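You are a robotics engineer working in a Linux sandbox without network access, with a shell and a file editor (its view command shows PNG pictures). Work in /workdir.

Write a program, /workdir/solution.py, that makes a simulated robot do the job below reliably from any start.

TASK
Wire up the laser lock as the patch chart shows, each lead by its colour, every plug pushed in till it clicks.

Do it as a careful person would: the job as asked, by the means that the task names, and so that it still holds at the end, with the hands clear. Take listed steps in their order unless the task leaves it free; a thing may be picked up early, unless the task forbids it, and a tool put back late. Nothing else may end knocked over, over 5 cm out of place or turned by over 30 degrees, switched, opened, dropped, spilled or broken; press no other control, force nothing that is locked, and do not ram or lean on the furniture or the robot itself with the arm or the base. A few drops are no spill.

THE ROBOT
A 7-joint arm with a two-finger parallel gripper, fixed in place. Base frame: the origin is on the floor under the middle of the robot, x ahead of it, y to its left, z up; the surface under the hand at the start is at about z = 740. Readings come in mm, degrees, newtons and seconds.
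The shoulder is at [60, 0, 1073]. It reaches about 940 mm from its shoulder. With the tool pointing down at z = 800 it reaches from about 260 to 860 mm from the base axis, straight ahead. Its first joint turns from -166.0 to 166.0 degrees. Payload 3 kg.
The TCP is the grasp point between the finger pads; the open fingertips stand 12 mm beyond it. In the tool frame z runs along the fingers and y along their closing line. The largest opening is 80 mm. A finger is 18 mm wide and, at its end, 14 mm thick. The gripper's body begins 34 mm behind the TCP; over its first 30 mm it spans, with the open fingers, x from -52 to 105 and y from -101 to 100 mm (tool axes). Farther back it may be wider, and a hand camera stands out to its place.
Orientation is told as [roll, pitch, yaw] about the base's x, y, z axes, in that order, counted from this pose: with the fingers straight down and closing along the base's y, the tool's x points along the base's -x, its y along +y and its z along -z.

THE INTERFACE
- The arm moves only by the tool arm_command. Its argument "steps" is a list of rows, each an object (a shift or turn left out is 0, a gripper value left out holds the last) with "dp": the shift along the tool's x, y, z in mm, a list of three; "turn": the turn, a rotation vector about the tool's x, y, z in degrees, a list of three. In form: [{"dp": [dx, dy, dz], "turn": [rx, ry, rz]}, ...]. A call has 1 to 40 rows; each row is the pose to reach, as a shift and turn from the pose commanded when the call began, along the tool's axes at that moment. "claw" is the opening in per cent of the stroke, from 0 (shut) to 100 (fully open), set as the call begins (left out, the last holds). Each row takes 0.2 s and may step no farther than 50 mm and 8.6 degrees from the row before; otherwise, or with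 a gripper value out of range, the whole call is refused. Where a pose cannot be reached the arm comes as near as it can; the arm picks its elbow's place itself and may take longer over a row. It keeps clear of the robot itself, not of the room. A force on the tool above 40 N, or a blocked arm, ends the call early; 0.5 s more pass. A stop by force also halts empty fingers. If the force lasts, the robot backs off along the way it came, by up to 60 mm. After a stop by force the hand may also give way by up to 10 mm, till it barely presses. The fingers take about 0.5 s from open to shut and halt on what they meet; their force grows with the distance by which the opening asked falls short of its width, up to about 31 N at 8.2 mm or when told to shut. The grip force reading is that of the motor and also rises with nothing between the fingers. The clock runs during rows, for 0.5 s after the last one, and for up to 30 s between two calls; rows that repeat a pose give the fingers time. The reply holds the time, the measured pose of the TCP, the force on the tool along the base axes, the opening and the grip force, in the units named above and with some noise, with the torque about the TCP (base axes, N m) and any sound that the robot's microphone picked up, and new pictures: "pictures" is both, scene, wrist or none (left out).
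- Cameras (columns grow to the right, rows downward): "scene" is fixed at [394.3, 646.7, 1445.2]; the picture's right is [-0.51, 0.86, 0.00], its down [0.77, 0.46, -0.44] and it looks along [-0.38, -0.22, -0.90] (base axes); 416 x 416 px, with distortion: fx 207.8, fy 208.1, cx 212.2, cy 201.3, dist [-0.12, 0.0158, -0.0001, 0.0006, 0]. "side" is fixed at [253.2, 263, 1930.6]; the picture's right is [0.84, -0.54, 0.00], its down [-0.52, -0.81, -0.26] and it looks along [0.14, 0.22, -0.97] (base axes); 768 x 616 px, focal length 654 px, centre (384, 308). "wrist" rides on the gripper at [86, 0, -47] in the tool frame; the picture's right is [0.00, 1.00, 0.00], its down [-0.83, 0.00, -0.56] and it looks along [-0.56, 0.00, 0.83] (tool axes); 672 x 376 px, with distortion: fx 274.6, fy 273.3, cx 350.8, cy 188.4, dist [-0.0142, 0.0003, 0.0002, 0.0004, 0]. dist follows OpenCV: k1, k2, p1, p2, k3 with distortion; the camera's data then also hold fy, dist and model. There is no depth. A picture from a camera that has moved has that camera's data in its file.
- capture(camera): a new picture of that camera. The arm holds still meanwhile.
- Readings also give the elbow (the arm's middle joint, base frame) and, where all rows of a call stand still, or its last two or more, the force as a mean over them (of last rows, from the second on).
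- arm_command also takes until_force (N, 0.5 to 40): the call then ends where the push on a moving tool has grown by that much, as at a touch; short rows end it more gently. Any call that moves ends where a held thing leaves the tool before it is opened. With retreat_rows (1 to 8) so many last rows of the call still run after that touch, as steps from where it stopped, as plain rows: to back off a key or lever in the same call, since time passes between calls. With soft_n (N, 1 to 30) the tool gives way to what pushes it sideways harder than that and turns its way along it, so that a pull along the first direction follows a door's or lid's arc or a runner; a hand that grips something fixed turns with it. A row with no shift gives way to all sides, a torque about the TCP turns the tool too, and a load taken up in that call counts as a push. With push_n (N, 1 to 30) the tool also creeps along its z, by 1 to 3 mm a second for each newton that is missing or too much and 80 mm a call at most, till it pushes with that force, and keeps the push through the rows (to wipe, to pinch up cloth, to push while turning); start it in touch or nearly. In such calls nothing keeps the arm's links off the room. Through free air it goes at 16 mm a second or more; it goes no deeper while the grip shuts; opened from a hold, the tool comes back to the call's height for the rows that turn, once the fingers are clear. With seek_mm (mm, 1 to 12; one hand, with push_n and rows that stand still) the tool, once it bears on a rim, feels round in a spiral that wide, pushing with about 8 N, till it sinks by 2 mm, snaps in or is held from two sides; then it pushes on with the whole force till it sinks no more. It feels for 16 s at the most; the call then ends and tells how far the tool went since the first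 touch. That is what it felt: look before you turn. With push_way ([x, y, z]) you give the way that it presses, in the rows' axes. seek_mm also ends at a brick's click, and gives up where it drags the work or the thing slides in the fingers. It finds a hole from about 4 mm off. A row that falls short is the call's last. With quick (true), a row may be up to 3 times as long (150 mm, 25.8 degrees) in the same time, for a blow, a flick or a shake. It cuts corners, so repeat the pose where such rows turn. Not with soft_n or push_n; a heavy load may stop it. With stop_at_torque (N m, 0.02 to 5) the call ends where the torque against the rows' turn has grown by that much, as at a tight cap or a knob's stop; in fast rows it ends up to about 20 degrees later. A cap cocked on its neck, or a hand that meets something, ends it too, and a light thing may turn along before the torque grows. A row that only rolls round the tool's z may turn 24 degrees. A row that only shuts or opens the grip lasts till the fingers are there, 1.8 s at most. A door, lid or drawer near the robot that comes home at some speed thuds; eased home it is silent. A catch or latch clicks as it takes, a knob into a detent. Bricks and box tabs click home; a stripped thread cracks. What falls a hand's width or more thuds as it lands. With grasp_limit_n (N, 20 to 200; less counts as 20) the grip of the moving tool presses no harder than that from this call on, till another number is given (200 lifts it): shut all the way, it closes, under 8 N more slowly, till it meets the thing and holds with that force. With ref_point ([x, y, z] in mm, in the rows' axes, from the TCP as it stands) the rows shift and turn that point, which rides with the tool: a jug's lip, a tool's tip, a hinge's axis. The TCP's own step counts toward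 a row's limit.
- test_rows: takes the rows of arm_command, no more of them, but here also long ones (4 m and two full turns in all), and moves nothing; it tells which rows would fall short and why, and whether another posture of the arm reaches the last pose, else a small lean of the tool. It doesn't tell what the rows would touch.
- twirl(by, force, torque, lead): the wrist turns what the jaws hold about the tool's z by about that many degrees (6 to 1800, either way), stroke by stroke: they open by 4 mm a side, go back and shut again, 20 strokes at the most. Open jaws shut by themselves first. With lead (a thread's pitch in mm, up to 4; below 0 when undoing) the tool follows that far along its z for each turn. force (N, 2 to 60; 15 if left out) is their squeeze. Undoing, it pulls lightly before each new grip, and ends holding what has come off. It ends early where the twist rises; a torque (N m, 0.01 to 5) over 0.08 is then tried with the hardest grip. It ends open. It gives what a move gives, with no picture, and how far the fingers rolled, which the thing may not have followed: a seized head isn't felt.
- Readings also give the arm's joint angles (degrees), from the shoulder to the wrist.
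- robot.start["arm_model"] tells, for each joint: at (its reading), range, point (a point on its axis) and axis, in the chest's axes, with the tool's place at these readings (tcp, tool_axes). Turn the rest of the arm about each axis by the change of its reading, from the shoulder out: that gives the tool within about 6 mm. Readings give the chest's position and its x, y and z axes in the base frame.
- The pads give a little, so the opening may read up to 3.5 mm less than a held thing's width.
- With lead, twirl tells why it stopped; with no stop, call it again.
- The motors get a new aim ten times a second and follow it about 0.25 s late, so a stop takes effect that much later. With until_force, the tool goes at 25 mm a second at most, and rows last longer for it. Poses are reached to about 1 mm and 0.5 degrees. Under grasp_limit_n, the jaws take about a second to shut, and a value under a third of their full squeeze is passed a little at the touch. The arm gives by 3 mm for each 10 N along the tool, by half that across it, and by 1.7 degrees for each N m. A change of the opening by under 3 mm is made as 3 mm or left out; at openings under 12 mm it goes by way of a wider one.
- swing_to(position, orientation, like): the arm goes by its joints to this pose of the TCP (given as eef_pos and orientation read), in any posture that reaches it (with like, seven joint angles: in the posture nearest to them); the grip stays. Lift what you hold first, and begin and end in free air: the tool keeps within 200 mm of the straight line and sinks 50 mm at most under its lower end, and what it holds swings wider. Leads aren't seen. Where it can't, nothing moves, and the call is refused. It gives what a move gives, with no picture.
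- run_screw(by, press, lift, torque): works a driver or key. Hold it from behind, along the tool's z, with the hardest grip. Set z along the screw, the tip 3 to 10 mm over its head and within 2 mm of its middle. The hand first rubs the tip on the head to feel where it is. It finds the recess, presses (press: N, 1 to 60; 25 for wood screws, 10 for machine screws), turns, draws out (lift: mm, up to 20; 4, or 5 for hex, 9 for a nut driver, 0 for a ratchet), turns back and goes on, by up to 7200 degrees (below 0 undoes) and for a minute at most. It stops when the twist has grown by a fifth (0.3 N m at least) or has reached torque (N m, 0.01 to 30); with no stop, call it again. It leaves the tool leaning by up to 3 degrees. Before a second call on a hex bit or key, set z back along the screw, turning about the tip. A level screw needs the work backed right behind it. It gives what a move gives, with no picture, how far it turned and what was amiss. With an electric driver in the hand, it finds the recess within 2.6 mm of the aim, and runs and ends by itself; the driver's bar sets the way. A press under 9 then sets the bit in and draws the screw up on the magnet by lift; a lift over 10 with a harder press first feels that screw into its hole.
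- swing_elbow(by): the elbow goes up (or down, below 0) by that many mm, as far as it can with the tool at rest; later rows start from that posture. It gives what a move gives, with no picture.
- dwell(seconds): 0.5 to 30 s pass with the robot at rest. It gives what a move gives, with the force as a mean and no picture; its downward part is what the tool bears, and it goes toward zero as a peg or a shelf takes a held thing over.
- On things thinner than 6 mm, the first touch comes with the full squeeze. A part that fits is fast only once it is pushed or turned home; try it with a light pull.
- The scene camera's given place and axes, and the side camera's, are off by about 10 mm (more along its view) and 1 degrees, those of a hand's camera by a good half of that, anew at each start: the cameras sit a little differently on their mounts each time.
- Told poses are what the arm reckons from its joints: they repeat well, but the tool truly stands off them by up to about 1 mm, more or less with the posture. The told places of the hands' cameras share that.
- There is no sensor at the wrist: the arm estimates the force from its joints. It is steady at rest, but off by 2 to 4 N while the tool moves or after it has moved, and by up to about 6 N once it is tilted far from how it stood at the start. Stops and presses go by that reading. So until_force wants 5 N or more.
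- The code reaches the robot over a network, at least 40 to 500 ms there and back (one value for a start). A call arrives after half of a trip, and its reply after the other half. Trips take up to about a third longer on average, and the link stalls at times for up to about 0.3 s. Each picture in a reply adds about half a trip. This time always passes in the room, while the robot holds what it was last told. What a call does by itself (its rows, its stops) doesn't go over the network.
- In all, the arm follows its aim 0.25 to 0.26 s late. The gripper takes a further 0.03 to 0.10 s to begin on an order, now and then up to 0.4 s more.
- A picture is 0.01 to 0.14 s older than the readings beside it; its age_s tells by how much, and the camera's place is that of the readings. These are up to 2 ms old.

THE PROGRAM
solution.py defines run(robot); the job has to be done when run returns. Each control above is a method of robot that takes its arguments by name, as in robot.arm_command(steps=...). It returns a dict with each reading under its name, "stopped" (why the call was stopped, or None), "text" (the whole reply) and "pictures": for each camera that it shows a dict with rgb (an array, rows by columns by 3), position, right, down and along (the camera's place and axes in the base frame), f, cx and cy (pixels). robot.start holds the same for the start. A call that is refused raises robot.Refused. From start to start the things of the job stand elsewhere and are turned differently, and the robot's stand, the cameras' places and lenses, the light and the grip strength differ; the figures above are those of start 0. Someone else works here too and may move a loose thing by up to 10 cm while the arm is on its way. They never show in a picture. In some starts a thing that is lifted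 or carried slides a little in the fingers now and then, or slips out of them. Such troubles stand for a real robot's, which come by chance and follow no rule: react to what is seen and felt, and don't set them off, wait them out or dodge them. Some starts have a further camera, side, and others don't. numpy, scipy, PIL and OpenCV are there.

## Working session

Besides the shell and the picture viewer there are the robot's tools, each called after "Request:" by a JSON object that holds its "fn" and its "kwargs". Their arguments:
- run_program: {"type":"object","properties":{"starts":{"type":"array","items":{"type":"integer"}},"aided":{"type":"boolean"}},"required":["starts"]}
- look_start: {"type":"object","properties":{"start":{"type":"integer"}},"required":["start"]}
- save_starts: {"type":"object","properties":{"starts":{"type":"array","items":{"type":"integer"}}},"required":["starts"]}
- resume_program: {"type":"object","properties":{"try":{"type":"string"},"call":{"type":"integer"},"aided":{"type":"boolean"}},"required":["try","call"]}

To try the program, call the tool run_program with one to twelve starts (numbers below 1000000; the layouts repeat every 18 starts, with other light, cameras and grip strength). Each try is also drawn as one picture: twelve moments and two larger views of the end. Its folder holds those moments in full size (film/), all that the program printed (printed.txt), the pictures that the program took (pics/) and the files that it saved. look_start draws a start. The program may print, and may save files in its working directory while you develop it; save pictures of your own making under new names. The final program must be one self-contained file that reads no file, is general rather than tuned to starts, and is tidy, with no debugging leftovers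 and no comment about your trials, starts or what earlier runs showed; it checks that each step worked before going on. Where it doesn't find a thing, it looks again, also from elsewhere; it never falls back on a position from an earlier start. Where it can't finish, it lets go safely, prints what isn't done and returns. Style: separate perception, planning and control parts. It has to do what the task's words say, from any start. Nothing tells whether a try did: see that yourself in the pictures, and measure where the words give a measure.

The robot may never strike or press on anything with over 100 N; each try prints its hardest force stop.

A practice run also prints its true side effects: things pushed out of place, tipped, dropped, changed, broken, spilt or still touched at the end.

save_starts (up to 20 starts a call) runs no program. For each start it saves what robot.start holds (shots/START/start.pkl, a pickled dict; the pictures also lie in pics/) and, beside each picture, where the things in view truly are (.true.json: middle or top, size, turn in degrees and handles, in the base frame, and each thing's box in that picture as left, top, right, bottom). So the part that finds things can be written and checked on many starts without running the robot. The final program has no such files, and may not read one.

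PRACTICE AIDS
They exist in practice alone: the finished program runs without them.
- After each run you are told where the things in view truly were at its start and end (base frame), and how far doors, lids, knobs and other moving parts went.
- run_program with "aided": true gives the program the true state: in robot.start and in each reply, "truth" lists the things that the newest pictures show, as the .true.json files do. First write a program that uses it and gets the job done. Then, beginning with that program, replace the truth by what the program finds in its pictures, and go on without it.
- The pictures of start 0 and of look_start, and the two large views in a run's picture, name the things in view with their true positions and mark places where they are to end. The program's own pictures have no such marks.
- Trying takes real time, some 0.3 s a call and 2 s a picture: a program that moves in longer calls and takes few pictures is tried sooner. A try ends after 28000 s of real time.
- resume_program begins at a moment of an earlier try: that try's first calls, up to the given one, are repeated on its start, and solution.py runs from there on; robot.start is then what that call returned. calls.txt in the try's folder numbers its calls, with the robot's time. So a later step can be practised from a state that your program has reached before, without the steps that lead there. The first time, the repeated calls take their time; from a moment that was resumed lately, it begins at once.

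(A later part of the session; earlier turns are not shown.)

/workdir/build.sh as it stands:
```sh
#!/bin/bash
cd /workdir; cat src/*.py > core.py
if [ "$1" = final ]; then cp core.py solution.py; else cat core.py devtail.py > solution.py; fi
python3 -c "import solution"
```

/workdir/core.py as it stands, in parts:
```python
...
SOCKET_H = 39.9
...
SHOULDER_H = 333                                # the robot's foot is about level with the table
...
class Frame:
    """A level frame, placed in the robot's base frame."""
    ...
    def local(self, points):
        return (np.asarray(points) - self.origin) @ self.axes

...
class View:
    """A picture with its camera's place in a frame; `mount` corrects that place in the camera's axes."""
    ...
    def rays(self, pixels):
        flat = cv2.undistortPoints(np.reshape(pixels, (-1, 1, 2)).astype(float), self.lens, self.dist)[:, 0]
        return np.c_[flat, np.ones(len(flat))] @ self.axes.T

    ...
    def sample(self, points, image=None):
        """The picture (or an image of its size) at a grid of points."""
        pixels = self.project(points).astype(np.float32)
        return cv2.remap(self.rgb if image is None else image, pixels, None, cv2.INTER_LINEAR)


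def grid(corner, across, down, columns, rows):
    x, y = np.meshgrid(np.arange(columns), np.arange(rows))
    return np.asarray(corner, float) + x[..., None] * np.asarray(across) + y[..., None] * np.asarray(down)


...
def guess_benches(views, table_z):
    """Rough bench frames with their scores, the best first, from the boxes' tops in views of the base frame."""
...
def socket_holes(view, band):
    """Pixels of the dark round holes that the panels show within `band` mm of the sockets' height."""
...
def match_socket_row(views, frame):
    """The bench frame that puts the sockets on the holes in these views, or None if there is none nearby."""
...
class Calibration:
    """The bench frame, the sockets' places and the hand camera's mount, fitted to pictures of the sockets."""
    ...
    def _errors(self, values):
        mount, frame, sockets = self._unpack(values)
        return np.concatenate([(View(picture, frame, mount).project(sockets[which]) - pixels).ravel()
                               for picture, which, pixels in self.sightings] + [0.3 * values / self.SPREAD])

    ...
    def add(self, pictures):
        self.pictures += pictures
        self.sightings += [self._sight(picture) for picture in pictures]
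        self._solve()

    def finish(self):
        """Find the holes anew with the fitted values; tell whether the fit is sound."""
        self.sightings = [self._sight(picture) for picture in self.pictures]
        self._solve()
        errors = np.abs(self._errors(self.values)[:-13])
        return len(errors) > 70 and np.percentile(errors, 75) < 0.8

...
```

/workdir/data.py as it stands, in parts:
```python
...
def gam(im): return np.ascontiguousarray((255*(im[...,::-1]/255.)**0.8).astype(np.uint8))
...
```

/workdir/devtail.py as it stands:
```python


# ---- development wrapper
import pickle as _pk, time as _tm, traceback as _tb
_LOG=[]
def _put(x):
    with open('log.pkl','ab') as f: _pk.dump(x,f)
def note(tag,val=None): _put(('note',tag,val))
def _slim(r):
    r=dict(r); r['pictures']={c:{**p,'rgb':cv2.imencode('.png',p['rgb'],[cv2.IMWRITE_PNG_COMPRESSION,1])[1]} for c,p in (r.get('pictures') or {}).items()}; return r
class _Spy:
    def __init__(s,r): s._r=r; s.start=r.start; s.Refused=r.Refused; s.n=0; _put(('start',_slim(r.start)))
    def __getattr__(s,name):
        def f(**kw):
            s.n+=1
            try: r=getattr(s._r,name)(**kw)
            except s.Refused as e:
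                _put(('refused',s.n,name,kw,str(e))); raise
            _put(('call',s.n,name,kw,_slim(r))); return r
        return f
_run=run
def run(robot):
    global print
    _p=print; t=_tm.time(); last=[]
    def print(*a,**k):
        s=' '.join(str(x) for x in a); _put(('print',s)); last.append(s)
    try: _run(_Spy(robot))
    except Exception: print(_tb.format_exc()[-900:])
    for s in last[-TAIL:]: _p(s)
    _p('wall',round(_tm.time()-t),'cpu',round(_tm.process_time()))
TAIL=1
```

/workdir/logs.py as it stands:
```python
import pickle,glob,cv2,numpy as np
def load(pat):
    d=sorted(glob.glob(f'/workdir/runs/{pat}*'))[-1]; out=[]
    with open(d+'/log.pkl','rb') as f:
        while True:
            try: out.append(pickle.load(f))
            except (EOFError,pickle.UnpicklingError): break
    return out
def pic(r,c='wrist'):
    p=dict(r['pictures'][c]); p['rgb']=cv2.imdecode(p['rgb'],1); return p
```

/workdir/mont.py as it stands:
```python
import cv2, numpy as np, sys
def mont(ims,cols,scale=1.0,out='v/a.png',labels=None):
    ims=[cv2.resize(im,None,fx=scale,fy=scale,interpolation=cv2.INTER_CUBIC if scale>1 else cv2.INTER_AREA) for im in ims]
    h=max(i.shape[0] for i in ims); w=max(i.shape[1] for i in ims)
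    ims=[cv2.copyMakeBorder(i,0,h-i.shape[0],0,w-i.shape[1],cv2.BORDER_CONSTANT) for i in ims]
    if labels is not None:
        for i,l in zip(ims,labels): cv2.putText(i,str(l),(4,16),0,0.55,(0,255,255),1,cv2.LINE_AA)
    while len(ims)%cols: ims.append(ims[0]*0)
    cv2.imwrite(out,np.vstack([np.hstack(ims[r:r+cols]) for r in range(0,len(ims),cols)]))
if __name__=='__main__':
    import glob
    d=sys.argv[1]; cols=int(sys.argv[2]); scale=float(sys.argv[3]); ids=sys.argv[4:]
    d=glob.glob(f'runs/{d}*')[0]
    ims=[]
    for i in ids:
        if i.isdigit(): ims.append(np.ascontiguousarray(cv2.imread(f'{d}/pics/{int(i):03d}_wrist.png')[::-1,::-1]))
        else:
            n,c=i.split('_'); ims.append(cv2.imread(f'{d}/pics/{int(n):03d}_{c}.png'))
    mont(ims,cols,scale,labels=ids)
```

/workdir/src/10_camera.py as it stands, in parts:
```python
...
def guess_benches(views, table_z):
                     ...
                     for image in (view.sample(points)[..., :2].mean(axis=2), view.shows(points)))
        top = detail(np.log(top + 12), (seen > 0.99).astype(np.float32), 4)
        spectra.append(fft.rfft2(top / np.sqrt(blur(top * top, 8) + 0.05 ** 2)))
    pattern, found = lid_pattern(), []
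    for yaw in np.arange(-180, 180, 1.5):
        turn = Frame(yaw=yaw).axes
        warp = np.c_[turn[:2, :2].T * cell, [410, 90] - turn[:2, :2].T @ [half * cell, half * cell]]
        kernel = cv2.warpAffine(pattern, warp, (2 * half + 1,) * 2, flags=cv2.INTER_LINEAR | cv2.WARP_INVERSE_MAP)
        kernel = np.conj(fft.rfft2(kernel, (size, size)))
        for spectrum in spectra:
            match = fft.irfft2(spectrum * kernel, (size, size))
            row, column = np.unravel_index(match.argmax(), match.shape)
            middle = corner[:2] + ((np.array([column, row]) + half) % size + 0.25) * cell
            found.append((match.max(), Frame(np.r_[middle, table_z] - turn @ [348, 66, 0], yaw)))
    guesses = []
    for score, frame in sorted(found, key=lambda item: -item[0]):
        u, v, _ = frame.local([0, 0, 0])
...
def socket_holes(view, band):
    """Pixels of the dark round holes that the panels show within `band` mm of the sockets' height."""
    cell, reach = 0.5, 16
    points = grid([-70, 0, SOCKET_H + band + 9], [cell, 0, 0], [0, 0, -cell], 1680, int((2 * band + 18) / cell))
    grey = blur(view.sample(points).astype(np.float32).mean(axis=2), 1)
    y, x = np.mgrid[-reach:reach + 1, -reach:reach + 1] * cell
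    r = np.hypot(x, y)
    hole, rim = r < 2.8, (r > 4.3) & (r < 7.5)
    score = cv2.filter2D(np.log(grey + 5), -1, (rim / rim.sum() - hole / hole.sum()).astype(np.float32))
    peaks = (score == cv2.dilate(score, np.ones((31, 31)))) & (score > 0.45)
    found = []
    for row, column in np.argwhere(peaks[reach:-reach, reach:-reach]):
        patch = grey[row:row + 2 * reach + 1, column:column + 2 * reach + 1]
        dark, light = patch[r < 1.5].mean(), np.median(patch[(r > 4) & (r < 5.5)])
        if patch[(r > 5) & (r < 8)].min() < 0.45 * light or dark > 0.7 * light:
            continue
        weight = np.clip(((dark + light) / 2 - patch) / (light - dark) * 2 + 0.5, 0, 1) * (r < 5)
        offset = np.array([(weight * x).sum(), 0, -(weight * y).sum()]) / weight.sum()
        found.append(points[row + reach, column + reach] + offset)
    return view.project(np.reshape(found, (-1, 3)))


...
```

Request:
{"fn": "run_program", "kwargs": {"starts": [126,127,128,129], "aided": true}}

```text
start 126: the program ran to its end; ended at 36 s after 24 calls; force stops 0; side effects: none; picture: runs/011_start126/film.png
truly, at the start (base frame, mm): red coaxial lead middle [522.0, 391.0, 743.0]; red plug middle [346.0, 382.0, 746.0], turned -86.0 degrees; red plug middle [698.0, 399.0, 746.0], turned 92.0 degrees; yellow coaxial lead middle [520.0, 430.0, 743.0]; yellow plug middle [344.0, 431.0, 746.0], turned 90.0 degrees; yellow plug middle [696.0, 431.0, 746.0], turned -89.0 degrees; green coaxial lead middle [-16.0, 516.0, 744.0]; green plug middle [157.0, 551.0, 746.0], turned 103.0 degrees; white coaxial lead middle [561.0, 473.0, 743.0]; white plug middle [385.0, 470.0, 746.0], turned -89.0 degrees; white plug middle [737.0, 475.0, 746.0], turned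 90.0 degrees; blue coaxial lead middle [81.0, 381.0, 743.0]; blue plug middle [-95.0, 392.0, 746.0], turned -93.0 degrees; blue plug middle [257.0, 368.0, 746.0], turned 85.0 degrees; purple coaxial lead middle [518.0, 558.0, 743.0]; purple plug middle [343.0, 575.0, 746.0], turned 84.0 degrees
truly, at the end (base frame, mm): red coaxial lead middle [522.0, 391.0, 743.0]; red plug middle [346.0, 382.0, 746.0], turned -86.0 degrees; red plug middle [698.0, 399.0, 746.0], turned 92.0 degrees; yellow coaxial lead middle [520.0, 430.0, 743.0]; yellow plug middle [344.0, 431.0, 746.0], turned 90.0 degrees; yellow plug middle [696.0, 431.0, 746.0], turned -89.0 degrees; green coaxial lead middle [-16.0, 516.0, 744.0]; green plug middle [-188.0, 478.0, 746.0], turned -78.0 degrees; green plug middle [157.0, 551.0, 746.0], turned 103.0 degrees; white coaxial lead middle [561.0, 473.0, 743.0]; white plug middle [385.0, 470.0, 746.0], turned -89.0 degrees; white plug middle [737.0, 475.0, 746.0], turned 90.0 degrees; blue coaxial lead middle [81.0, 381.0, 743.0]; blue plug middle [-95.0, 392.0, 746.0], turned -93.0 degrees; blue plug middle [257.0, 368.0, 746.0], turned 85.0 degrees; purple coaxial lead middle [518.0, 558.0, 743.0]
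Traceback (most recent call last):
  File "solution.py", line 1405, in run
    try: _run(_Spy(robot))
         ~~~~^^^^^^^^^^^^^
  File "solution.py", line 1372, in run
    job.find_bench()
    ~~~~~~~~~~~~~~^^
  File "solution.py", line 1128, in find_bench
    raise Trouble("the sockets were not found")
<run_path>.Trouble: the sockets were not found

wall 81 cpu 15

start 127: the program ran to its end; ended at 42 s after 24 calls; force stops 0; side effects: none; picture: runs/011_start127/film.png
truly, at the start (base frame, mm): red coaxial lead middle [456.0, 376.0, 743.0]; red plug middle [280.0, 388.0, 746.0], turned -93.0 degrees; red plug middle [632.0, 363.0, 746.0], turned 85.0 degrees; yellow coaxial lead middle [475.0, 426.0, 743.0]; yellow plug middle [299.0, 439.0, 746.0], turned 86.0 degrees; yellow plug middle [650.0, 414.0, 746.0], turned -93.0 degrees; green coaxial lead middle [-78.0, 598.0, 743.0]; green plug middle [-249.0, 639.0, 746.0], turned -104.0 degrees; green plug middle [93.0, 557.0, 746.0], turned 79.0 degrees; white coaxial lead middle [346.0, 517.0, 743.0]; white plug middle [176.0, 562.0, 746.0], turned 76.0 degrees; white plug middle [517.0, 474.0, 746.0], turned -104.0 degrees; blue coaxial lead middle [-4.0, 379.0, 743.0]; blue plug middle [-180.0, 380.0, 746.0], turned -90.0 degrees; blue plug middle [173.0, 375.0, 746.0], turned 88.0 degrees; purple coaxial lead middle [436.0, 558.0, 743.0]
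truly, at the end (base frame, mm): red coaxial lead middle [456.0, 376.0, 743.0]; red plug middle [280.0, 388.0, 746.0], turned -93.0 degrees; red plug middle [632.0, 363.0, 746.0], turned 85.0 degrees; yellow coaxial lead middle [475.0, 426.0, 743.0]; yellow plug middle [299.0, 439.0, 746.0], turned 86.0 degrees; yellow plug middle [650.0, 414.0, 746.0], turned -93.0 degrees; green coaxial lead middle [-78.0, 598.0, 743.0]; green plug middle [-249.0, 639.0, 746.0], turned -104.0 degrees; green plug middle [93.0, 557.0, 746.0], turned 79.0 degrees; white coaxial lead middle [346.0, 517.0, 743.0]; white plug middle [176.0, 562.0, 746.0], turned 76.0 degrees; white plug middle [517.0, 474.0, 746.0], turned -104.0 degrees; blue coaxial lead middle [-4.0, 379.0, 743.0]; blue plug middle [-180.0, 380.0, 746.0], turned -90.0 degrees; blue plug middle [173.0, 375.0, 746.0], turned 88.0 degrees; purple coaxial lead middle [436.0, 558.0, 743.0]
Traceback (most recent call last):
  File "solution.py", line 1405, in run
    try: _run(_Spy(robot))
         ~~~~^^^^^^^^^^^^^
  File "solution.py", line 1372, in run
    job.find_bench()
    ~~~~~~~~~~~~~~^^
  File "solution.py", line 1128, in find_bench
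    raise Trouble("the sockets were not found")
<run_path>.Trouble: the sockets were not found

wall 88 cpu 14

start 128: the program ran to its end; ended at 34 s after 24 calls; force stops 0; side effects: none; picture: runs/011_start128/film.png
truly, at the start (base frame, mm): red coaxial lead middle [514.0, 372.0, 743.0]; red plug middle [339.0, 382.0, 746.0], turned -93.0 degrees; red plug middle [690.0, 360.0, 746.0], turned 86.0 degrees; yellow coaxial lead middle [539.0, 428.0, 743.0]; yellow plug middle [363.0, 442.0, 746.0], turned 86.0 degrees; yellow plug middle [715.0, 416.0, 746.0], turned -93.0 degrees; green coaxial lead middle [-2.0, 542.0, 743.0]; green plug middle [-175.0, 506.0, 746.0], turned -78.0 degrees; green plug middle [171.0, 576.0, 746.0], turned 101.0 degrees; white coaxial lead middle [562.0, 468.0, 743.0]; white plug middle [387.0, 483.0, 746.0], turned -95.0 degrees; white plug middle [738.0, 452.0, 746.0], turned 84.0 degrees; blue coaxial lead middle [-18.0, 397.0, 743.0]; blue plug middle [-192.0, 421.0, 746.0], turned -97.0 degrees; blue plug middle [157.0, 372.0, 746.0], turned 81.0 degrees; purple coaxial lead middle [481.0, 567.0, 743.0]
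truly, at the end (base frame, mm): red coaxial lead middle [514.0, 372.0, 743.0]; red plug middle [339.0, 382.0, 746.0], turned -93.0 degrees; red plug middle [690.0, 360.0, 746.0], turned 86.0 degrees; yellow coaxial lead middle [539.0, 428.0, 743.0]; yellow plug middle [363.0, 442.0, 746.0], turned 86.0 degrees; yellow plug middle [715.0, 416.0, 746.0], turned -93.0 degrees; green coaxial lead middle [-2.0, 542.0, 743.0]; green plug middle [-175.0, 506.0, 746.0], turned -78.0 degrees; green plug middle [171.0, 576.0, 746.0], turned 101.0 degrees; white coaxial lead middle [562.0, 468.0, 743.0]; white plug middle [387.0, 483.0, 746.0], turned -95.0 degrees; white plug middle [738.0, 452.0, 746.0], turned 84.0 degrees; blue coaxial lead middle [-18.0, 397.0, 743.0]; blue plug middle [-192.0, 421.0, 746.0], turned -97.0 degrees; blue plug middle [157.0, 372.0, 746.0], turned 81.0 degrees; purple coaxial lead middle [481.0, 567.0, 743.0]
Traceback (most recent call last):
  File "solution.py", line 1405, in run
    try: _run(_Spy(robot))
         ~~~~^^^^^^^^^^^^^
  File "solution.py", line 1372, in run
    job.find_bench()
    ~~~~~~~~~~~~~~^^
  File "solution.py", line 1128, in find_bench
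    raise Trouble("the sockets were not found")
<run_path>.Trouble: the sockets were not found

wall 85 cpu 15

start 129: the program ran to its end; ended at 33 s after 24 calls; force stops 0; side effects: none; picture: runs/011_start129/film.png
truly, at the start (base frame, mm): red coaxial lead middle [622.0, 375.0, 743.0]; red plug middle [446.0, 372.0, 746.0], turned -88.0 degrees; red plug middle [798.0, 377.0, 746.0], turned 90.0 degrees; yellow coaxial lead middle [555.0, 425.0, 743.0]; yellow plug middle [379.0, 427.0, 746.0], turned 89.0 degrees; yellow plug middle [731.0, 424.0, 746.0], turned -89.0 degrees; green coaxial lead middle [7.0, 572.0, 743.0]; green plug middle [-161.0, 627.0, 746.0], turned -108.0 degrees; green plug middle [174.0, 516.0, 746.0], turned 71.0 degrees; white coaxial lead middle [470.0, 544.0, 743.0]; white plug middle [294.0, 533.0, 746.0], turned -87.0 degrees; white plug middle [646.0, 553.0, 746.0], turned 92.0 degrees; blue coaxial lead middle [143.0, 380.0, 743.0]; blue plug middle [-33.0, 366.0, 746.0], turned -85.0 degrees; blue plug middle [318.0, 392.0, 746.0], turned 93.0 degrees; purple coaxial lead middle [556.0, 504.0, 743.0]
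truly, at the end (base frame, mm): red coaxial lead middle [622.0, 375.0, 743.0]; red plug middle [446.0, 372.0, 746.0], turned -88.0 degrees; red plug middle [798.0, 377.0, 746.0], turned 90.0 degrees; yellow coaxial lead middle [555.0, 425.0, 743.0]; yellow plug middle [379.0, 427.0, 746.0], turned 89.0 degrees; yellow plug middle [731.0, 424.0, 746.0], turned -89.0 degrees; green coaxial lead middle [7.0, 572.0, 743.0]; green plug middle [-161.0, 627.0, 746.0], turned -108.0 degrees; green plug middle [174.0, 516.0, 746.0], turned 71.0 degrees; white coaxial lead middle [470.0, 544.0, 743.0]; white plug middle [294.0, 533.0, 746.0], turned -87.0 degrees; white plug middle [646.0, 553.0, 746.0], turned 92.0 degrees; blue coaxial lead middle [143.0, 380.0, 743.0]; blue plug middle [-33.0, 366.0, 746.0], turned -85.0 degrees; blue plug middle [318.0, 392.0, 746.0], turned 93.0 degrees; purple coaxial lead middle [556.0, 504.0, 743.0]
Traceback (most recent call last):
  File "solution.py", line 1405, in run
    try: _run(_Spy(robot))
         ~~~~^^^^^^^^^^^^^
  File "solution.py", line 1372, in run
    job.find_bench()
    ~~~~~~~~~~~~~~^^
  File "solution.py", line 1128, in find_bench
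    raise Trouble("the sockets were not found")
<run_path>.Trouble: the sockets were not found

wall 77 cpu 15
```

```bash
cd /workdir && cat > t16.py <<'EOF'
from data import *
np.set_printoptions(suppress=True,linewidth=200,precision=1)
for st in (126,127,128,129):
    L=load(f'011_start{st}'); s=L[0][1]
    tz=s['chest position'][2]-SHOULDER_H
    g=guess_benches([View(pic(s,c),Frame()) for c in s['pictures'] if c!='wrist'],tz)
    print(st,list(s['pictures']),[(round(a,2),f.origin,f.yaw) for a,f in g])
for e in L[1:12]:
    if e[0]=='call': print(e[1],e[2],str(e[3])[:150],e[4].get('eef_pos'),e[4].get('orientation'),e[4].get('stopped'))
    else: print(e)
EOF
python3 t16.py
```

```text
126 ['scene', 'wrist', 'side'] [(np.float32(0.04), array([-55., 599., 740.]), np.float64(0.0)), (np.float32(0.01), array([-825. ,  606.3,  740. ]), np.float64(-9.0))]
127 ['scene', 'wrist', 'side'] [(np.float32(0.05), array([-95. , 599. , 739.9]), np.float64(0.0)), (np.float32(0.01), array([332.8, 239.7, 739.9]), np.float64(-34.5))]
128 ['scene', 'wrist', 'side'] [(np.float32(0.04), array([-63. , 607. , 739.9]), np.float64(0.0)), (np.float32(0.02), array([-675.3, -198. ,  739.9]), np.float64(87.0))]
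129 ['scene', 'wrist', 'side'] [(np.float32(0.04), array([ -7. , 611. , 740.2]), np.float64(0.0)), (np.float32(0.01), array([ 18.9, 916.7, 740.2]), np.float64(10.5))]
1 swing_to {'position': [364.15591591021547, 304.0559159102154, 1223.2], 'like': [44.99587303036098, -19.984629779184402, 5.29271437642807e-05, 116.4542064493002 [363.6, 304.6, 1223.7] [-0.2, 4.7, 45.2] None
2 arm_command {'steps': [{'dp': [0.0, 0.0, 0.0], 'turn': [0.0, 0.0, 0.0]}], 'pictures': 'wrist'} [363.9, 304.4, 1223.6] [0.0, 4.8, 45.1] None
3 capture {'camera': 'scene'} None None None
4 capture {'camera': 'side'} None None None
5 swing_to {'position': [490.1, 0.0, 1223.2], 'like': [-0.004126969639011044, -19.984629779184377, 5.292714376393921e-05, 116.45420644930023, 0.00514921748399281 [490.1, -0.0, 1223.0] [0.2, 4.8, 0.0] None
6 arm_command {'steps': [{'dp': [0.0, 0.0, 0.0], 'turn': [0.0, 0.0, 0.0]}], 'pictures': 'wrist'} [490.1, 0.1, 1222.9] [0.0, 4.8, 0.1] None
7 capture {'camera': 'scene'} None None None
8 capture {'camera': 'side'} None None None
9 swing_to {'position': [60.10000000000003, 430.0, 1223.2], 'like': [89.99587303036098, -19.98462977918441, 5.292714376388041e-05, 116.45420644930032, 0.00514921 [59.9, 430.0, 1223.1] [-0.2, 5.0, 90.0] None
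10 arm_command {'steps': [{'dp': [0.0, 0.0, 0.0], 'turn': [0.0, 0.0, 0.0]}], 'pictures': 'wrist'} [60.1, 430.0, 1223.1] [-0.2, 5.0, 90.0] None
11 capture {'camera': 'scene'} None None None
```

```bash
cd /workdir && sed -i 's/kernel = np.conj(fft.rfft2(kernel, (size, size)))/kernel = np.conj(fft.rfft2(kernel * cell ** 2, (size, size)))/' src/10_camera.py && ./build.sh && cat > t16.py <<'EOF'
from data import *
import os
np.set_printoptions(suppress=True,linewidth=200,precision=1)
for st in list(range(0,35)):
    s=pickle.load(open(f'shots/{st}/start.pkl','rb'))
    tz=s['chest position'][2]-SHOULDER_H; o=[]
    for names in (['scene'],[c for c in s['pictures'] if c!='wrist']):
        g=guess_benches([View(s['pictures'][c],Frame()) for c in names],tz)
        o.append([(round(float(a),2),int(f.yaw)) for a,f in g])
    print(st,o)
EOF
python3 t16.py
```

```text
0 [[(0.72, 0), (0.15, 162)], [(0.74, 0), (0.25, -90)]]
1 [[(0.55, -1), (0.2, -109)], [(0.57, 0), (0.22, -90)]]
2 [[(0.78, 0), (0.18, -39)], [(0.78, 0), (0.18, -100)]]
3 [[(0.69, 0), (0.26, -84)], [(0.71, 0), (0.26, -84)]]
4 [[(0.66, -90), (0.17, -175)], [(0.7, -90), (0.17, -175)]]
5 [[(0.48, -45), (0.18, -36)], [(0.71, -45), (0.18, -36)]]
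6 [[(0.41, 0), (0.17, -85)], [(0.58, 0), (0.23, 88)]]
7 [[(0.75, 0), (0.16, -9)], [(0.76, 0), (0.19, 99)]]
8 [[(0.58, -45), (0.12, -21)], [(0.64, -43), (0.2, -135)]]
9 [[(0.77, 0), (0.18, -9)], [(0.77, 0), (0.18, -9)]]
10 [[(0.45, 0), (0.13, -73)], [(0.66, 0), (0.14, -93)]]
11 [[(0.68, -90), (0.16, -141)], [(0.68, -90), (0.16, -141)]]
12 [[(0.77, 0), (0.31, -57)], [(0.77, 0), (0.31, -57)]]
13 [[(0.7, -45), (0.16, -54)], [(0.7, -45), (0.16, -54)]]
14 [[(0.42, -43), (0.15, -52)], [(0.65, -45), (0.14, -31)]]
15 [[(0.67, 1), (0.28, -100)], [(0.7, 0), (0.28, -100)]]
16 [[(0.68, 0), (0.28, -84)], [(0.69, 0), (0.28, -84)]]
17 [[(0.5, -45), (0.26, 43)], [(0.69, -45), (0.26, 43)]]
18 [[(0.45, 0), (0.13, 10)], [(0.68, 0), (0.17, -91)]]
19 [[(0.71, 0), (0.17, -93)], [(0.71, 0), (0.17, -93)]]
20 [[(0.61, 0), (0.29, -55)], [(0.65, 0), (0.29, -55)]]
21 [[(0.66, 0), (0.28, 87)], [(0.67, 0), (0.28, 87)]]
22 [[(0.39, -90), (0.17, -177)], [(0.66, -90), (0.17, -177)]]
23 [[(0.45, -45), (0.15, -139)], [(0.5, -45), (0.16, -133)]]
24 [[(0.76, 0), (0.17, 25)], [(0.76, 0), (0.17, 25)]]
25 [[(0.75, 0), (0.18, -88)], [(0.75, 0), (0.18, -88)]]
26 [[(0.29, -42), (0.25, -133)], [(0.64, -45), (0.25, -133)]]
27 [[(0.76, -1), (0.2, -28)], [(0.76, -1), (0.2, -28)]]
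28 [[(0.71, -1), (0.16, -111)], [(0.71, -1), (0.23, -90)]]
29 [[(0.36, -91), (0.27, 0)], [(0.6, -90), (0.27, 0)]]
30 [[(0.68, 0), (0.23, -67)], [(0.78, 0), (0.23, -67)]]
31 [[(0.58, -45), (0.21, -138)], [(0.58, -45), (0.21, -138)]]
32 [[(0.31, -43), (0.18, -133)], [(0.64, -45), (0.18, -133)]]
33 [[(0.46, 0), (0.18, -87)], [(0.61, 0), (0.18, -87)]]
34 [[(0.8, 0), (0.17, 34)], [(0.8, 0), (0.17, 34)]]
```

Request:
{"fn": "run_program", "kwargs": {"starts": [126,127,128,129], "aided": true}}

```text
start 126: the program ran to its end; ended at 300 s after 181 calls; force stops 0; side effects: none; picture: runs/012_start126/film.png
truly, at the start (base frame, mm): red coaxial lead middle [522.0, 391.0, 743.0]; red plug middle [346.0, 382.0, 746.0], turned -86.0 degrees; red plug middle [698.0, 399.0, 746.0], turned 92.0 degrees; yellow coaxial lead middle [520.0, 430.0, 743.0]; yellow plug middle [344.0, 431.0, 746.0], turned 90.0 degrees; yellow plug middle [696.0, 431.0, 746.0], turned -89.0 degrees; green coaxial lead middle [-16.0, 516.0, 744.0]; green plug middle [157.0, 551.0, 746.0], turned 103.0 degrees; white coaxial lead middle [561.0, 473.0, 743.0]; white plug middle [385.0, 470.0, 746.0], turned -89.0 degrees; white plug middle [737.0, 475.0, 746.0], turned 90.0 degrees; blue coaxial lead middle [81.0, 381.0, 743.0]; blue plug middle [-95.0, 392.0, 746.0], turned -93.0 degrees; blue plug middle [257.0, 368.0, 746.0], turned 85.0 degrees; purple coaxial lead middle [518.0, 558.0, 743.0]; purple plug middle [343.0, 575.0, 746.0], turned 84.0 degrees
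truly, at the end (base frame, mm): red coaxial lead middle [522.0, 391.0, 743.0]; red plug middle [346.0, 382.0, 746.0], turned -86.0 degrees; red plug middle [698.0, 399.0, 746.0], turned 92.0 degrees; yellow coaxial lead middle [520.0, 430.0, 743.0]; yellow plug middle [344.0, 431.0, 746.0], turned 90.0 degrees; yellow plug middle [696.0, 431.0, 746.0], turned -89.0 degrees; green coaxial lead middle [-16.0, 516.0, 744.0]; green plug middle [-188.0, 478.0, 746.0], turned -78.0 degrees; green plug middle [157.0, 551.0, 746.0], turned 103.0 degrees; white coaxial lead middle [561.0, 473.0, 743.0]; white plug middle [385.0, 470.0, 746.0], turned -89.0 degrees; white plug middle [737.0, 475.0, 746.0], turned 90.0 degrees; blue coaxial lead middle [81.0, 381.0, 743.0]; blue plug middle [-95.0, 392.0, 746.0], turned -93.0 degrees; blue plug middle [257.0, 368.0, 746.0], turned 85.0 degrees; purple coaxial lead middle [518.0, 558.0, 743.0]
.py", line 1405, in run
    try: _run(_Spy(robot))
         ~~~~^^^^^^^^^^^^^
  File "solution.py", line 1376, in run
    job.wire()
    ~~~~~~~~^^
  File "solution.py", line 1362, in wire
    self.finish_lead(half[0]) if half else self.start_lead(failures)
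                                           ~~~~~~~~~~~~~~~^^^^^^^^^^
  File "solution.py", line 1346, in start_lead
    note("plan", (self.planner.plugs, move, set(self.planner.filled)))
    ~~~~^^^^^^^^^^^^^^^^^^^^^^^^^^^^^^^^^^^^^^^^^^^^^^^^^^^^^^^^^^^^^^
  File "solution.py", line 1386, in note
    def note(tag,val=None): _put(('note',tag,val))
                            ~~~~^^^^^^^^^^^^^^^^^^
  File "solution.py", line 1385, in _put
    with open('log.pkl','ab') as f: _pk.dump(x,f)
                                    ~~~~~~~~^^^^^
_pickle.PicklingError: Can't pickle <class '<run_path>.Plug'>: import of module '<run_path>' failed

wall 466 cpu 23

start 127: the program ran to its end; ended at 61 s after 32 calls; force stops 0; side effects: none; picture: runs/012_start127/film.png
truly, at the start (base frame, mm): red coaxial lead middle [456.0, 376.0, 743.0]; red plug middle [280.0, 388.0, 746.0], turned -93.0 degrees; red plug middle [632.0, 363.0, 746.0], turned 85.0 degrees; yellow coaxial lead middle [475.0, 426.0, 743.0]; yellow plug middle [299.0, 439.0, 746.0], turned 86.0 degrees; yellow plug middle [650.0, 414.0, 746.0], turned -93.0 degrees; green coaxial lead middle [-78.0, 598.0, 743.0]; green plug middle [-249.0, 639.0, 746.0], turned -104.0 degrees; green plug middle [93.0, 557.0, 746.0], turned 79.0 degrees; white coaxial lead middle [346.0, 517.0, 743.0]; white plug middle [176.0, 562.0, 746.0], turned 76.0 degrees; white plug middle [517.0, 474.0, 746.0], turned -104.0 degrees; blue coaxial lead middle [-4.0, 379.0, 743.0]; blue plug middle [-180.0, 380.0, 746.0], turned -90.0 degrees; blue plug middle [173.0, 375.0, 746.0], turned 88.0 degrees; purple coaxial lead middle [436.0, 558.0, 743.0]
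truly, at the end (base frame, mm): red coaxial lead middle [456.0, 376.0, 743.0]; red plug middle [280.0, 388.0, 746.0], turned -93.0 degrees; red plug middle [632.0, 363.0, 746.0], turned 85.0 degrees; yellow coaxial lead middle [475.0, 426.0, 743.0]; yellow plug middle [299.0, 439.0, 746.0], turned 86.0 degrees; yellow plug middle [650.0, 414.0, 746.0], turned -93.0 degrees; green coaxial lead middle [-78.0, 598.0, 743.0]; green plug middle [-249.0, 639.0, 746.0], turned -104.0 degrees; green plug middle [93.0, 557.0, 746.0], turned 79.0 degrees; white coaxial lead middle [346.0, 517.0, 743.0]; white plug middle [176.0, 562.0, 746.0], turned 76.0 degrees; white plug middle [517.0, 474.0, 746.0], turned -104.0 degrees; blue coaxial lead middle [-4.0, 379.0, 743.0]; blue plug middle [-180.0, 380.0, 746.0], turned -90.0 degrees; blue plug middle [173.0, 375.0, 746.0], turned 88.0 degrees; purple coaxial lead middle [436.0, 558.0, 743.0]
.py", line 1405, in run
    try: _run(_Spy(robot))
         ~~~~^^^^^^^^^^^^^
  File "solution.py", line 1376, in run
    job.wire()
    ~~~~~~~~^^
  File "solution.py", line 1362, in wire
    self.finish_lead(half[0]) if half else self.start_lead(failures)
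                                           ~~~~~~~~~~~~~~~^^^^^^^^^^
  File "solution.py", line 1346, in start_lead
    note("plan", (self.planner.plugs, move, set(self.planner.filled)))
    ~~~~^^^^^^^^^^^^^^^^^^^^^^^^^^^^^^^^^^^^^^^^^^^^^^^^^^^^^^^^^^^^^^
  File "solution.py", line 1386, in note
    def note(tag,val=None): _put(('note',tag,val))
                            ~~~~^^^^^^^^^^^^^^^^^^
  File "solution.py", line 1385, in _put
    with open('log.pkl','ab') as f: _pk.dump(x,f)
                                    ~~~~~~~~^^^^^
_pickle.PicklingError: Can't pickle <class '<run_path>.Plug'>: import of module '<run_path>' failed

wall 98 cpu 6

start 128: the program ran to its end; ended at 59 s after 36 calls; force stops 0; side effects: none; picture: runs/012_start128/film.png
truly, at the start (base frame, mm): red coaxial lead middle [514.0, 372.0, 743.0]; red plug middle [339.0, 382.0, 746.0], turned -93.0 degrees; red plug middle [690.0, 360.0, 746.0], turned 86.0 degrees; yellow coaxial lead middle [539.0, 428.0, 743.0]; yellow plug middle [363.0, 442.0, 746.0], turned 86.0 degrees; yellow plug middle [715.0, 416.0, 746.0], turned -93.0 degrees; green coaxial lead middle [-2.0, 542.0, 743.0]; green plug middle [-175.0, 506.0, 746.0], turned -78.0 degrees; green plug middle [171.0, 576.0, 746.0], turned 101.0 degrees; white coaxial lead middle [562.0, 468.0, 743.0]; white plug middle [387.0, 483.0, 746.0], turned -95.0 degrees; white plug middle [738.0, 452.0, 746.0], turned 84.0 degrees; blue coaxial lead middle [-18.0, 397.0, 743.0]; blue plug middle [-192.0, 421.0, 746.0], turned -97.0 degrees; blue plug middle [157.0, 372.0, 746.0], turned 81.0 degrees; purple coaxial lead middle [481.0, 567.0, 743.0]
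truly, at the end (base frame, mm): red coaxial lead middle [514.0, 372.0, 743.0]; red plug middle [339.0, 382.0, 746.0], turned -93.0 degrees; red plug middle [690.0, 360.0, 746.0], turned 86.0 degrees; yellow coaxial lead middle [539.0, 428.0, 743.0]; yellow plug middle [363.0, 442.0, 746.0], turned 86.0 degrees; yellow plug middle [715.0, 416.0, 746.0], turned -93.0 degrees; green coaxial lead middle [-2.0, 542.0, 743.0]; green plug middle [-175.0, 506.0, 746.0], turned -78.0 degrees; green plug middle [171.0, 576.0, 746.0], turned 101.0 degrees; white coaxial lead middle [562.0, 468.0, 743.0]; white plug middle [387.0, 483.0, 746.0], turned -95.0 degrees; white plug middle [738.0, 452.0, 746.0], turned 84.0 degrees; blue coaxial lead middle [-18.0, 397.0, 743.0]; blue plug middle [-192.0, 421.0, 746.0], turned -97.0 degrees; blue plug middle [157.0, 372.0, 746.0], turned 81.0 degrees; purple coaxial lead middle [481.0, 567.0, 743.0]
.py", line 1405, in run
    try: _run(_Spy(robot))
         ~~~~^^^^^^^^^^^^^
  File "solution.py", line 1376, in run
    job.wire()
    ~~~~~~~~^^
  File "solution.py", line 1362, in wire
    self.finish_lead(half[0]) if half else self.start_lead(failures)
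                                           ~~~~~~~~~~~~~~~^^^^^^^^^^
  File "solution.py", line 1346, in start_lead
    note("plan", (self.planner.plugs, move, set(self.planner.filled)))
    ~~~~^^^^^^^^^^^^^^^^^^^^^^^^^^^^^^^^^^^^^^^^^^^^^^^^^^^^^^^^^^^^^^
  File "solution.py", line 1386, in note
    def note(tag,val=None): _put(('note',tag,val))
                            ~~~~^^^^^^^^^^^^^^^^^^
  File "solution.py", line 1385, in _put
    with open('log.pkl','ab') as f: _pk.dump(x,f)
                                    ~~~~~~~~^^^^^
_pickle.PicklingError: Can't pickle <class '<run_path>.Plug'>: import of module '<run_path>' failed

wall 98 cpu 6

start 129: the program ran to its end; ended at 53 s after 36 calls; force stops 0; side effects: none; picture: runs/012_start129/film.png
truly, at the start (base frame, mm): red coaxial lead middle [622.0, 375.0, 743.0]; red plug middle [446.0, 372.0, 746.0], turned -88.0 degrees; red plug middle [798.0, 377.0, 746.0], turned 90.0 degrees; yellow coaxial lead middle [555.0, 425.0, 743.0]; yellow plug middle [379.0, 427.0, 746.0], turned 89.0 degrees; yellow plug middle [731.0, 424.0, 746.0], turned -89.0 degrees; green coaxial lead middle [7.0, 572.0, 743.0]; green plug middle [-161.0, 627.0, 746.0], turned -108.0 degrees; green plug middle [174.0, 516.0, 746.0], turned 71.0 degrees; white coaxial lead middle [470.0, 544.0, 743.0]; white plug middle [294.0, 533.0, 746.0], turned -87.0 degrees; white plug middle [646.0, 553.0, 746.0], turned 92.0 degrees; blue coaxial lead middle [143.0, 380.0, 743.0]; blue plug middle [-33.0, 366.0, 746.0], turned -85.0 degrees; blue plug middle [318.0, 392.0, 746.0], turned 93.0 degrees; purple coaxial lead middle [556.0, 504.0, 743.0]
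truly, at the end (base frame, mm): red coaxial lead middle [622.0, 375.0, 743.0]; red plug middle [446.0, 372.0, 746.0], turned -88.0 degrees; red plug middle [798.0, 377.0, 746.0], turned 90.0 degrees; yellow coaxial lead middle [555.0, 425.0, 743.0]; yellow plug middle [379.0, 427.0, 746.0], turned 89.0 degrees; yellow plug middle [731.0, 424.0, 746.0], turned -89.0 degrees; green coaxial lead middle [7.0, 572.0, 743.0]; green plug middle [-161.0, 627.0, 746.0], turned -108.0 degrees; green plug middle [174.0, 516.0, 746.0], turned 71.0 degrees; white coaxial lead middle [470.0, 544.0, 743.0]; white plug middle [294.0, 533.0, 746.0], turned -87.0 degrees; white plug middle [646.0, 553.0, 746.0], turned 92.0 degrees; blue coaxial lead middle [143.0, 380.0, 743.0]; blue plug middle [-33.0, 366.0, 746.0], turned -85.0 degrees; blue plug middle [318.0, 392.0, 746.0], turned 93.0 degrees; purple coaxial lead middle [556.0, 504.0, 743.0]
.py", line 1405, in run
    try: _run(_Spy(robot))
         ~~~~^^^^^^^^^^^^^
  File "solution.py", line 1376, in run
    job.wire()
    ~~~~~~~~^^
  File "solution.py", line 1362, in wire
    self.finish_lead(half[0]) if half else self.start_lead(failures)
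                                           ~~~~~~~~~~~~~~~^^^^^^^^^^
  File "solution.py", line 1346, in start_lead
    note("plan", (self.planner.plugs, move, set(self.planner.filled)))
    ~~~~^^^^^^^^^^^^^^^^^^^^^^^^^^^^^^^^^^^^^^^^^^^^^^^^^^^^^^^^^^^^^^
  File "solution.py", line 1386, in note
    def note(tag,val=None): _put(('note',tag,val))
                            ~~~~^^^^^^^^^^^^^^^^^^
  File "solution.py", line 1385, in _put
    with open('log.pkl','ab') as f: _pk.dump(x,f)
                                    ~~~~~~~~^^^^^
_pickle.PicklingError: Can't pickle <class '<run_path>.Plug'>: import of module '<run_path>' failed

wall 92 cpu 6
```

```bash
cd /workdir && python3 - <<'EOF'
s=open('devtail.py').read()
s=s.replace("def note(tag,val=None): _put(('note',tag,val))","""def _plain(x):
    if isinstance(x,tuple) and hasattr(x,'_fields'): return {'_':type(x).__name__,**{k:_plain(v) for k,v in x._asdict().items()}}
    if isinstance(x,(list,tuple)): return [_plain(v) for v in x]
    return x
def note(tag,val=None): _put(('note',tag,_plain(val)))""").replace("[-900:]","[-500:]")
open('devtail.py','w').write(s)
EOF
cat > t16.py <<'EOF'
from data import *
from mont import mont
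np.set_printoptions(suppress=True,linewidth=200,precision=2)
L=load('012_start126'); s=L[0][1]
tz=s['chest position'][2]-SHOULDER_H
F=guess_benches([View(pic(s,c),Frame()) for c in s['pictures'] if c!='wrist'],tz)[0][1]
P=[pic(e[4]) for e in L if e[0]=='call' and 'wrist' in e[4]['pictures']]
print(F.origin,F.yaw,[e for e in L if e[0]in('print','refused')])
F2=match_socket_row([View(p,F) for p in P[:2]],F); print(F2 and (F2.origin,F2.yaw))
ims=[]
if F2:
    C=Calibration(F2); C.add(P[:2])
    for p in P[2:14]: C.add([p])
    print(C.finish(),C.values,[len(s[1]) for s in C.sightings],np.percentile(np.abs(C._errors(C.values)[:-13]),[50,75,95]))
for p in P[:6]:
    im=gam(p['rgb'])
    for x in socket_holes(View(p,F2 or F),28): cv2.circle(im,tuple(int(a) for a in x),7,(0,255,0))
    ims.append(im[::-1,::-1])
mont(ims,2)
EOF
python3 t16.py
```

```text
[-55. 599. 740.] 0.0 [('refused', 9, 'swing_to', {'position': [-82.68728791659743, 500.83446154702074, 808.3226528499922], 'like': [122.90364028215464, 28.03720649630481, -10.806032361647379, 145.8550472052111, 15.828908630377098, -22.43034813969977, 35.60845563475399], 'orientation': [15.999999999999996, -26.0, 59.10303705038675]}, 'it found no way there; nothing moved'), ('refused', 117, 'swing_to', {'position': [-77.27949933513365, 473.9880402855044, 840.6723906144103], 'like': [141.05931313127695, 21.747260429447312, -30.886360598604387, 153.04994541263122, 1.8994690132642087, -20.034588318684953, 51.09005200481215], 'orientation': [15.999999999999995, -26.0, 58.005341300212564]}, 'it found no way there; nothing moved'), ('print', 'cal [-48.8 604.4 739.3] [0.14 0.34]'), ('print', '.py", line 1405, in run\n    try: _run(_Spy(robot))\n         ~~~~^^^^^^^^^^^^^\n  File "solution.py", line 1376, in run\n    job.wire()\n    ~~~~~~~~^^\n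  File "solution.py", line 1362, in wire\n    self.finish_lead(half[0]) if half else self.start_lead(failures)\n                                           ~~~~~~~~~~~~~~~^^^^^^^^^^\n  File "solution.py", line 1346, in start_lead\n    note("plan", (self.planner.plugs, move, set(self.planner.filled)))\n    ~~~~^^^^^^^^^^^^^^^^^^^^^^^^^^^^^^^^^^^^^^^^^^^^^^^^^^^^^^^^^^^^^^\n  File "solution.py", line 1386, in note\n    def note(tag,val=None): _put((\'note\',tag,val))\n                            ~~~~^^^^^^^^^^^^^^^^^^\n  File "solution.py", line 1385, in _put\n    with open(\'log.pkl\',\'ab\') as f: _pk.dump(x,f)\n                                    ~~~~~~~~^^^^^\n_pickle.PicklingError: Can\'t pickle <class \'<run_path>.Plug\'>: import of module \'<run_path>\' failed\n')]
(array([-50.98, 571.24, 740.  ]), np.float64(0.0))
False [ -2.79  -5.3    5.67  -1.59  -0.46   0.06 -49.5   41.71 -38.28  -0.09  30.92   2.81   1.01] [10, 9, 1, 0, 4, 1, 0, 6, 0, 0, 4, 3, 0, 1] [1.12 2.89 8.64]
```

View /workdir/v/a.png

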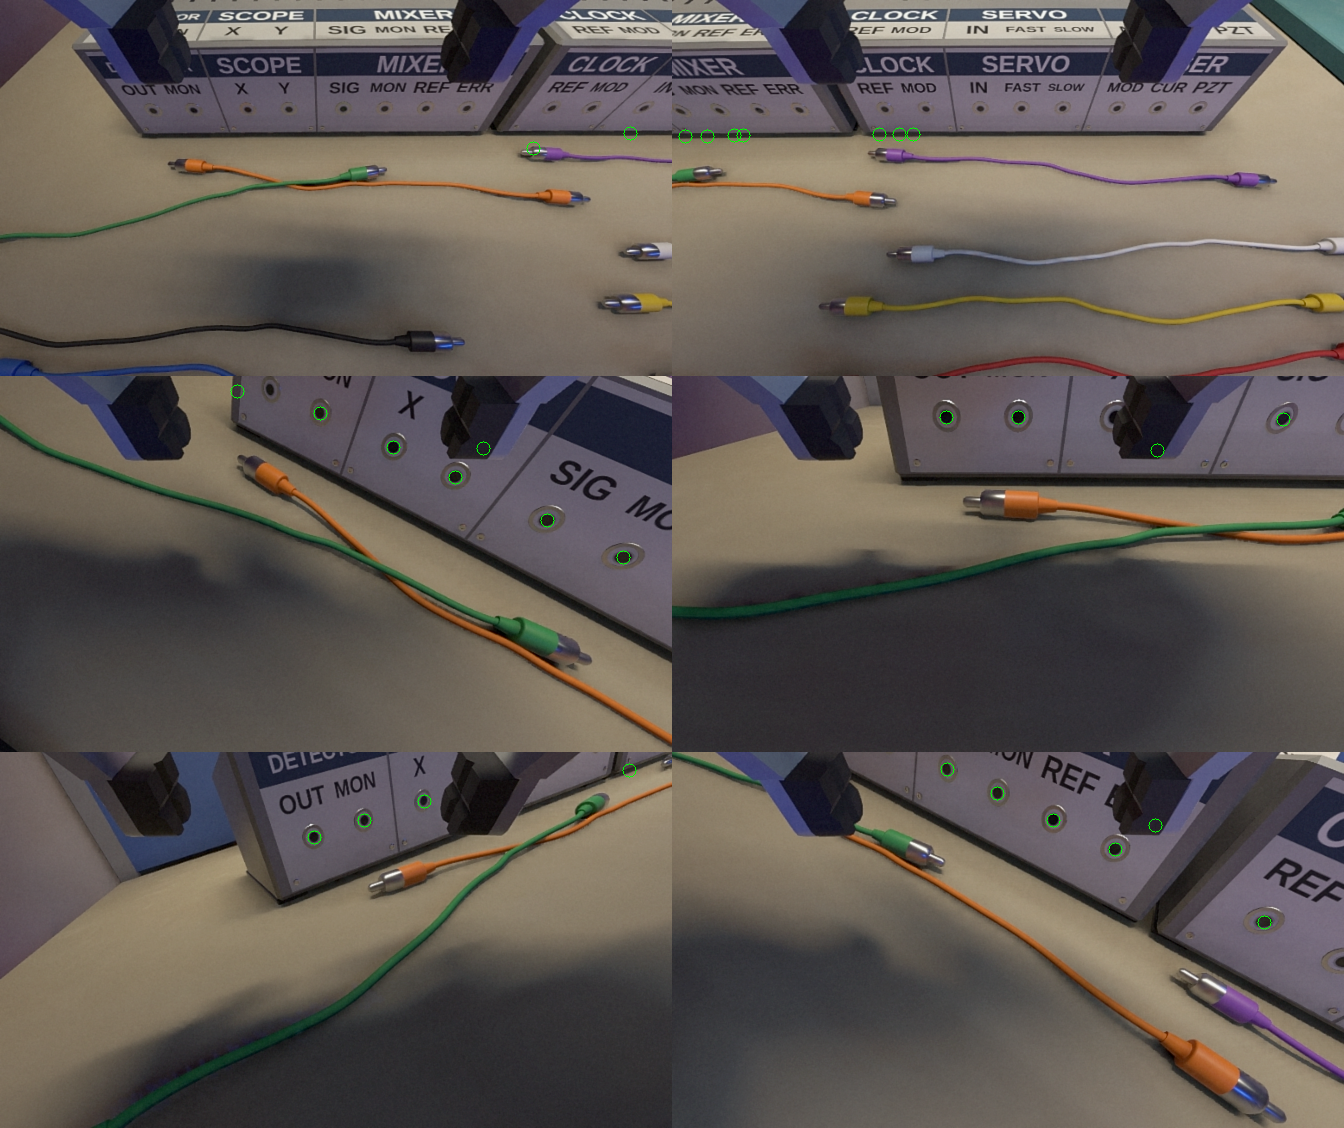

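```bash
cd /workdir && cat > t16.py <<'EOF'
from data import *
from mont import mont
np.set_printoptions(suppress=True,linewidth=200,precision=2)
L=load('012_start126'); s=L[0][1]
tz=s['chest position'][2]-SHOULDER_H
F=guess_benches([View(pic(s,c),Frame()) for c in s['pictures'] if c!='wrist'],tz)[0][1]
P=[pic(e[4]) for e in L if e[0]=='call' and 'wrist' in e[4]['pictures']]
ims=[]
for p in P[:2]:
    v=View(p,F); band=28; cell=.5
    points = grid([-70, 0, SOCKET_H + band + 9], [cell, 0, 0], [0, 0, -cell], 1680, int((2 * band + 18) / cell))
    im=gam(v.sample(points)); H=socket_holes(v,28); r=v.rays(H); X=v.eye-r*(v.eye[1]/r[:,1])[:,None]
    for x in X: cv2.circle(im,(int((x[0]+70)/cell),int((SOCKET_H+band+9-x[2])/cell)),18,(0,255,0))
    ims.append(im)
mont(ims,1)
EOF
python3 t16.py
```

```text
(no output)
```

View /workdir/v/a.png

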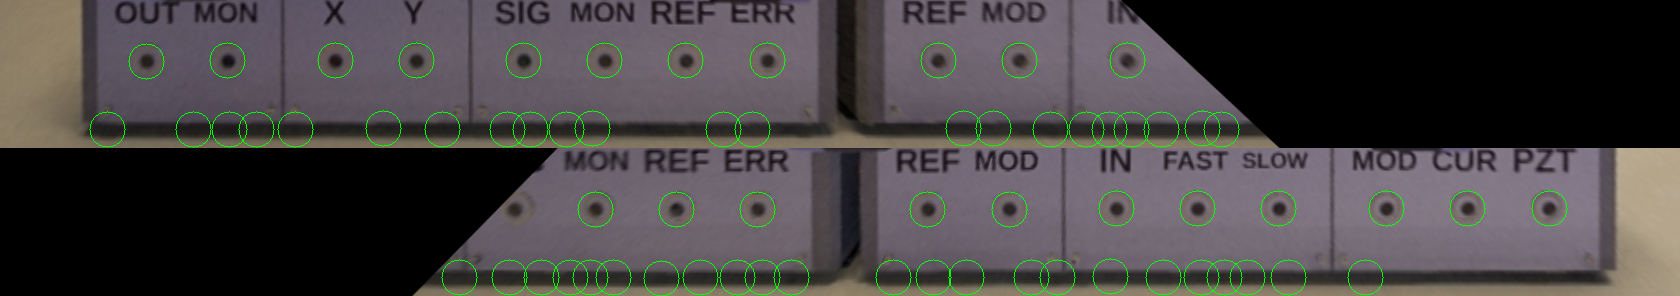

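```bash
cd /workdir && python3 - <<'EOF'
s=open('src/10_camera.py').read()
s=s.replace("if patch[(r > 5) & (r < 8)].min() < 0.45 * light or dark > 0.7 * light:","if patch[(r > 5) & (r < 8)].min() < max(0.45 * light, 0.7 * dark + 0.3 * light) or dark > 0.7 * light:")
open('src/10_camera.py','w').write(s)
EOF
./build.sh; cat > t16.py <<'EOF'
from data import *
np.set_printoptions(suppress=True,linewidth=200,precision=2)
for run in sorted(glob.glob('runs/010*')+glob.glob('runs/012*')):
    L=load(run[5:]); s=L[0][1]
    tz=s['chest position'][2]-SHOULDER_H
    F=guess_benches([View(pic(s,c),Frame()) for c in s['pictures'] if c!='wrist'],tz)[0][1]
    P=[pic(e[4]) for e in L if e[0]=='call' and 'wrist' in e[4]['pictures']]
    F2=match_socket_row([View(p,F) for p in P[:2]],F)
    C=Calibration(F2); C.add(P[:2])
    for p in P[2:14]: C.add([p])
    print(run,[len(socket_holes(View(p,F),28)) for p in P[:2]],F.local(F2.origin),C.finish(),[len(s[1]) for s in C.sightings],np.percentile(np.abs(C._errors(C.values)[:-13]),[50,75,95]))
EOF
python3 t16.py
```

```text
runs/010_start112 [10, 9] [ 10.49 -24.77   0.  ] True [11, 12, 8, 7, 9, 7, 8, 12, 8, 9, 9, 4, 7, 7] [0.2  0.4  0.91]Traceback (most recent call last):
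  File "/workdir/t16.py", line 9, in <module>
    C=Calibration(F2); C.add(P[:2])
  File "/workdir/core.py", line 288, in __init__
    self.mount, self.frame, self.sockets = self._unpack(self.values)
                                           ~~~~~~~~~~~~^^^^^^^^^^^^^
  File "/workdir/core.py", line 292, in _unpack
    frame = Frame(self.first_frame.base(values[6:9]), self.first_frame.yaw + values[9])
                  ^^^^^^^^^^^^^^^^^^^^^
AttributeError: 'NoneType' object has no attribute 'base'
```

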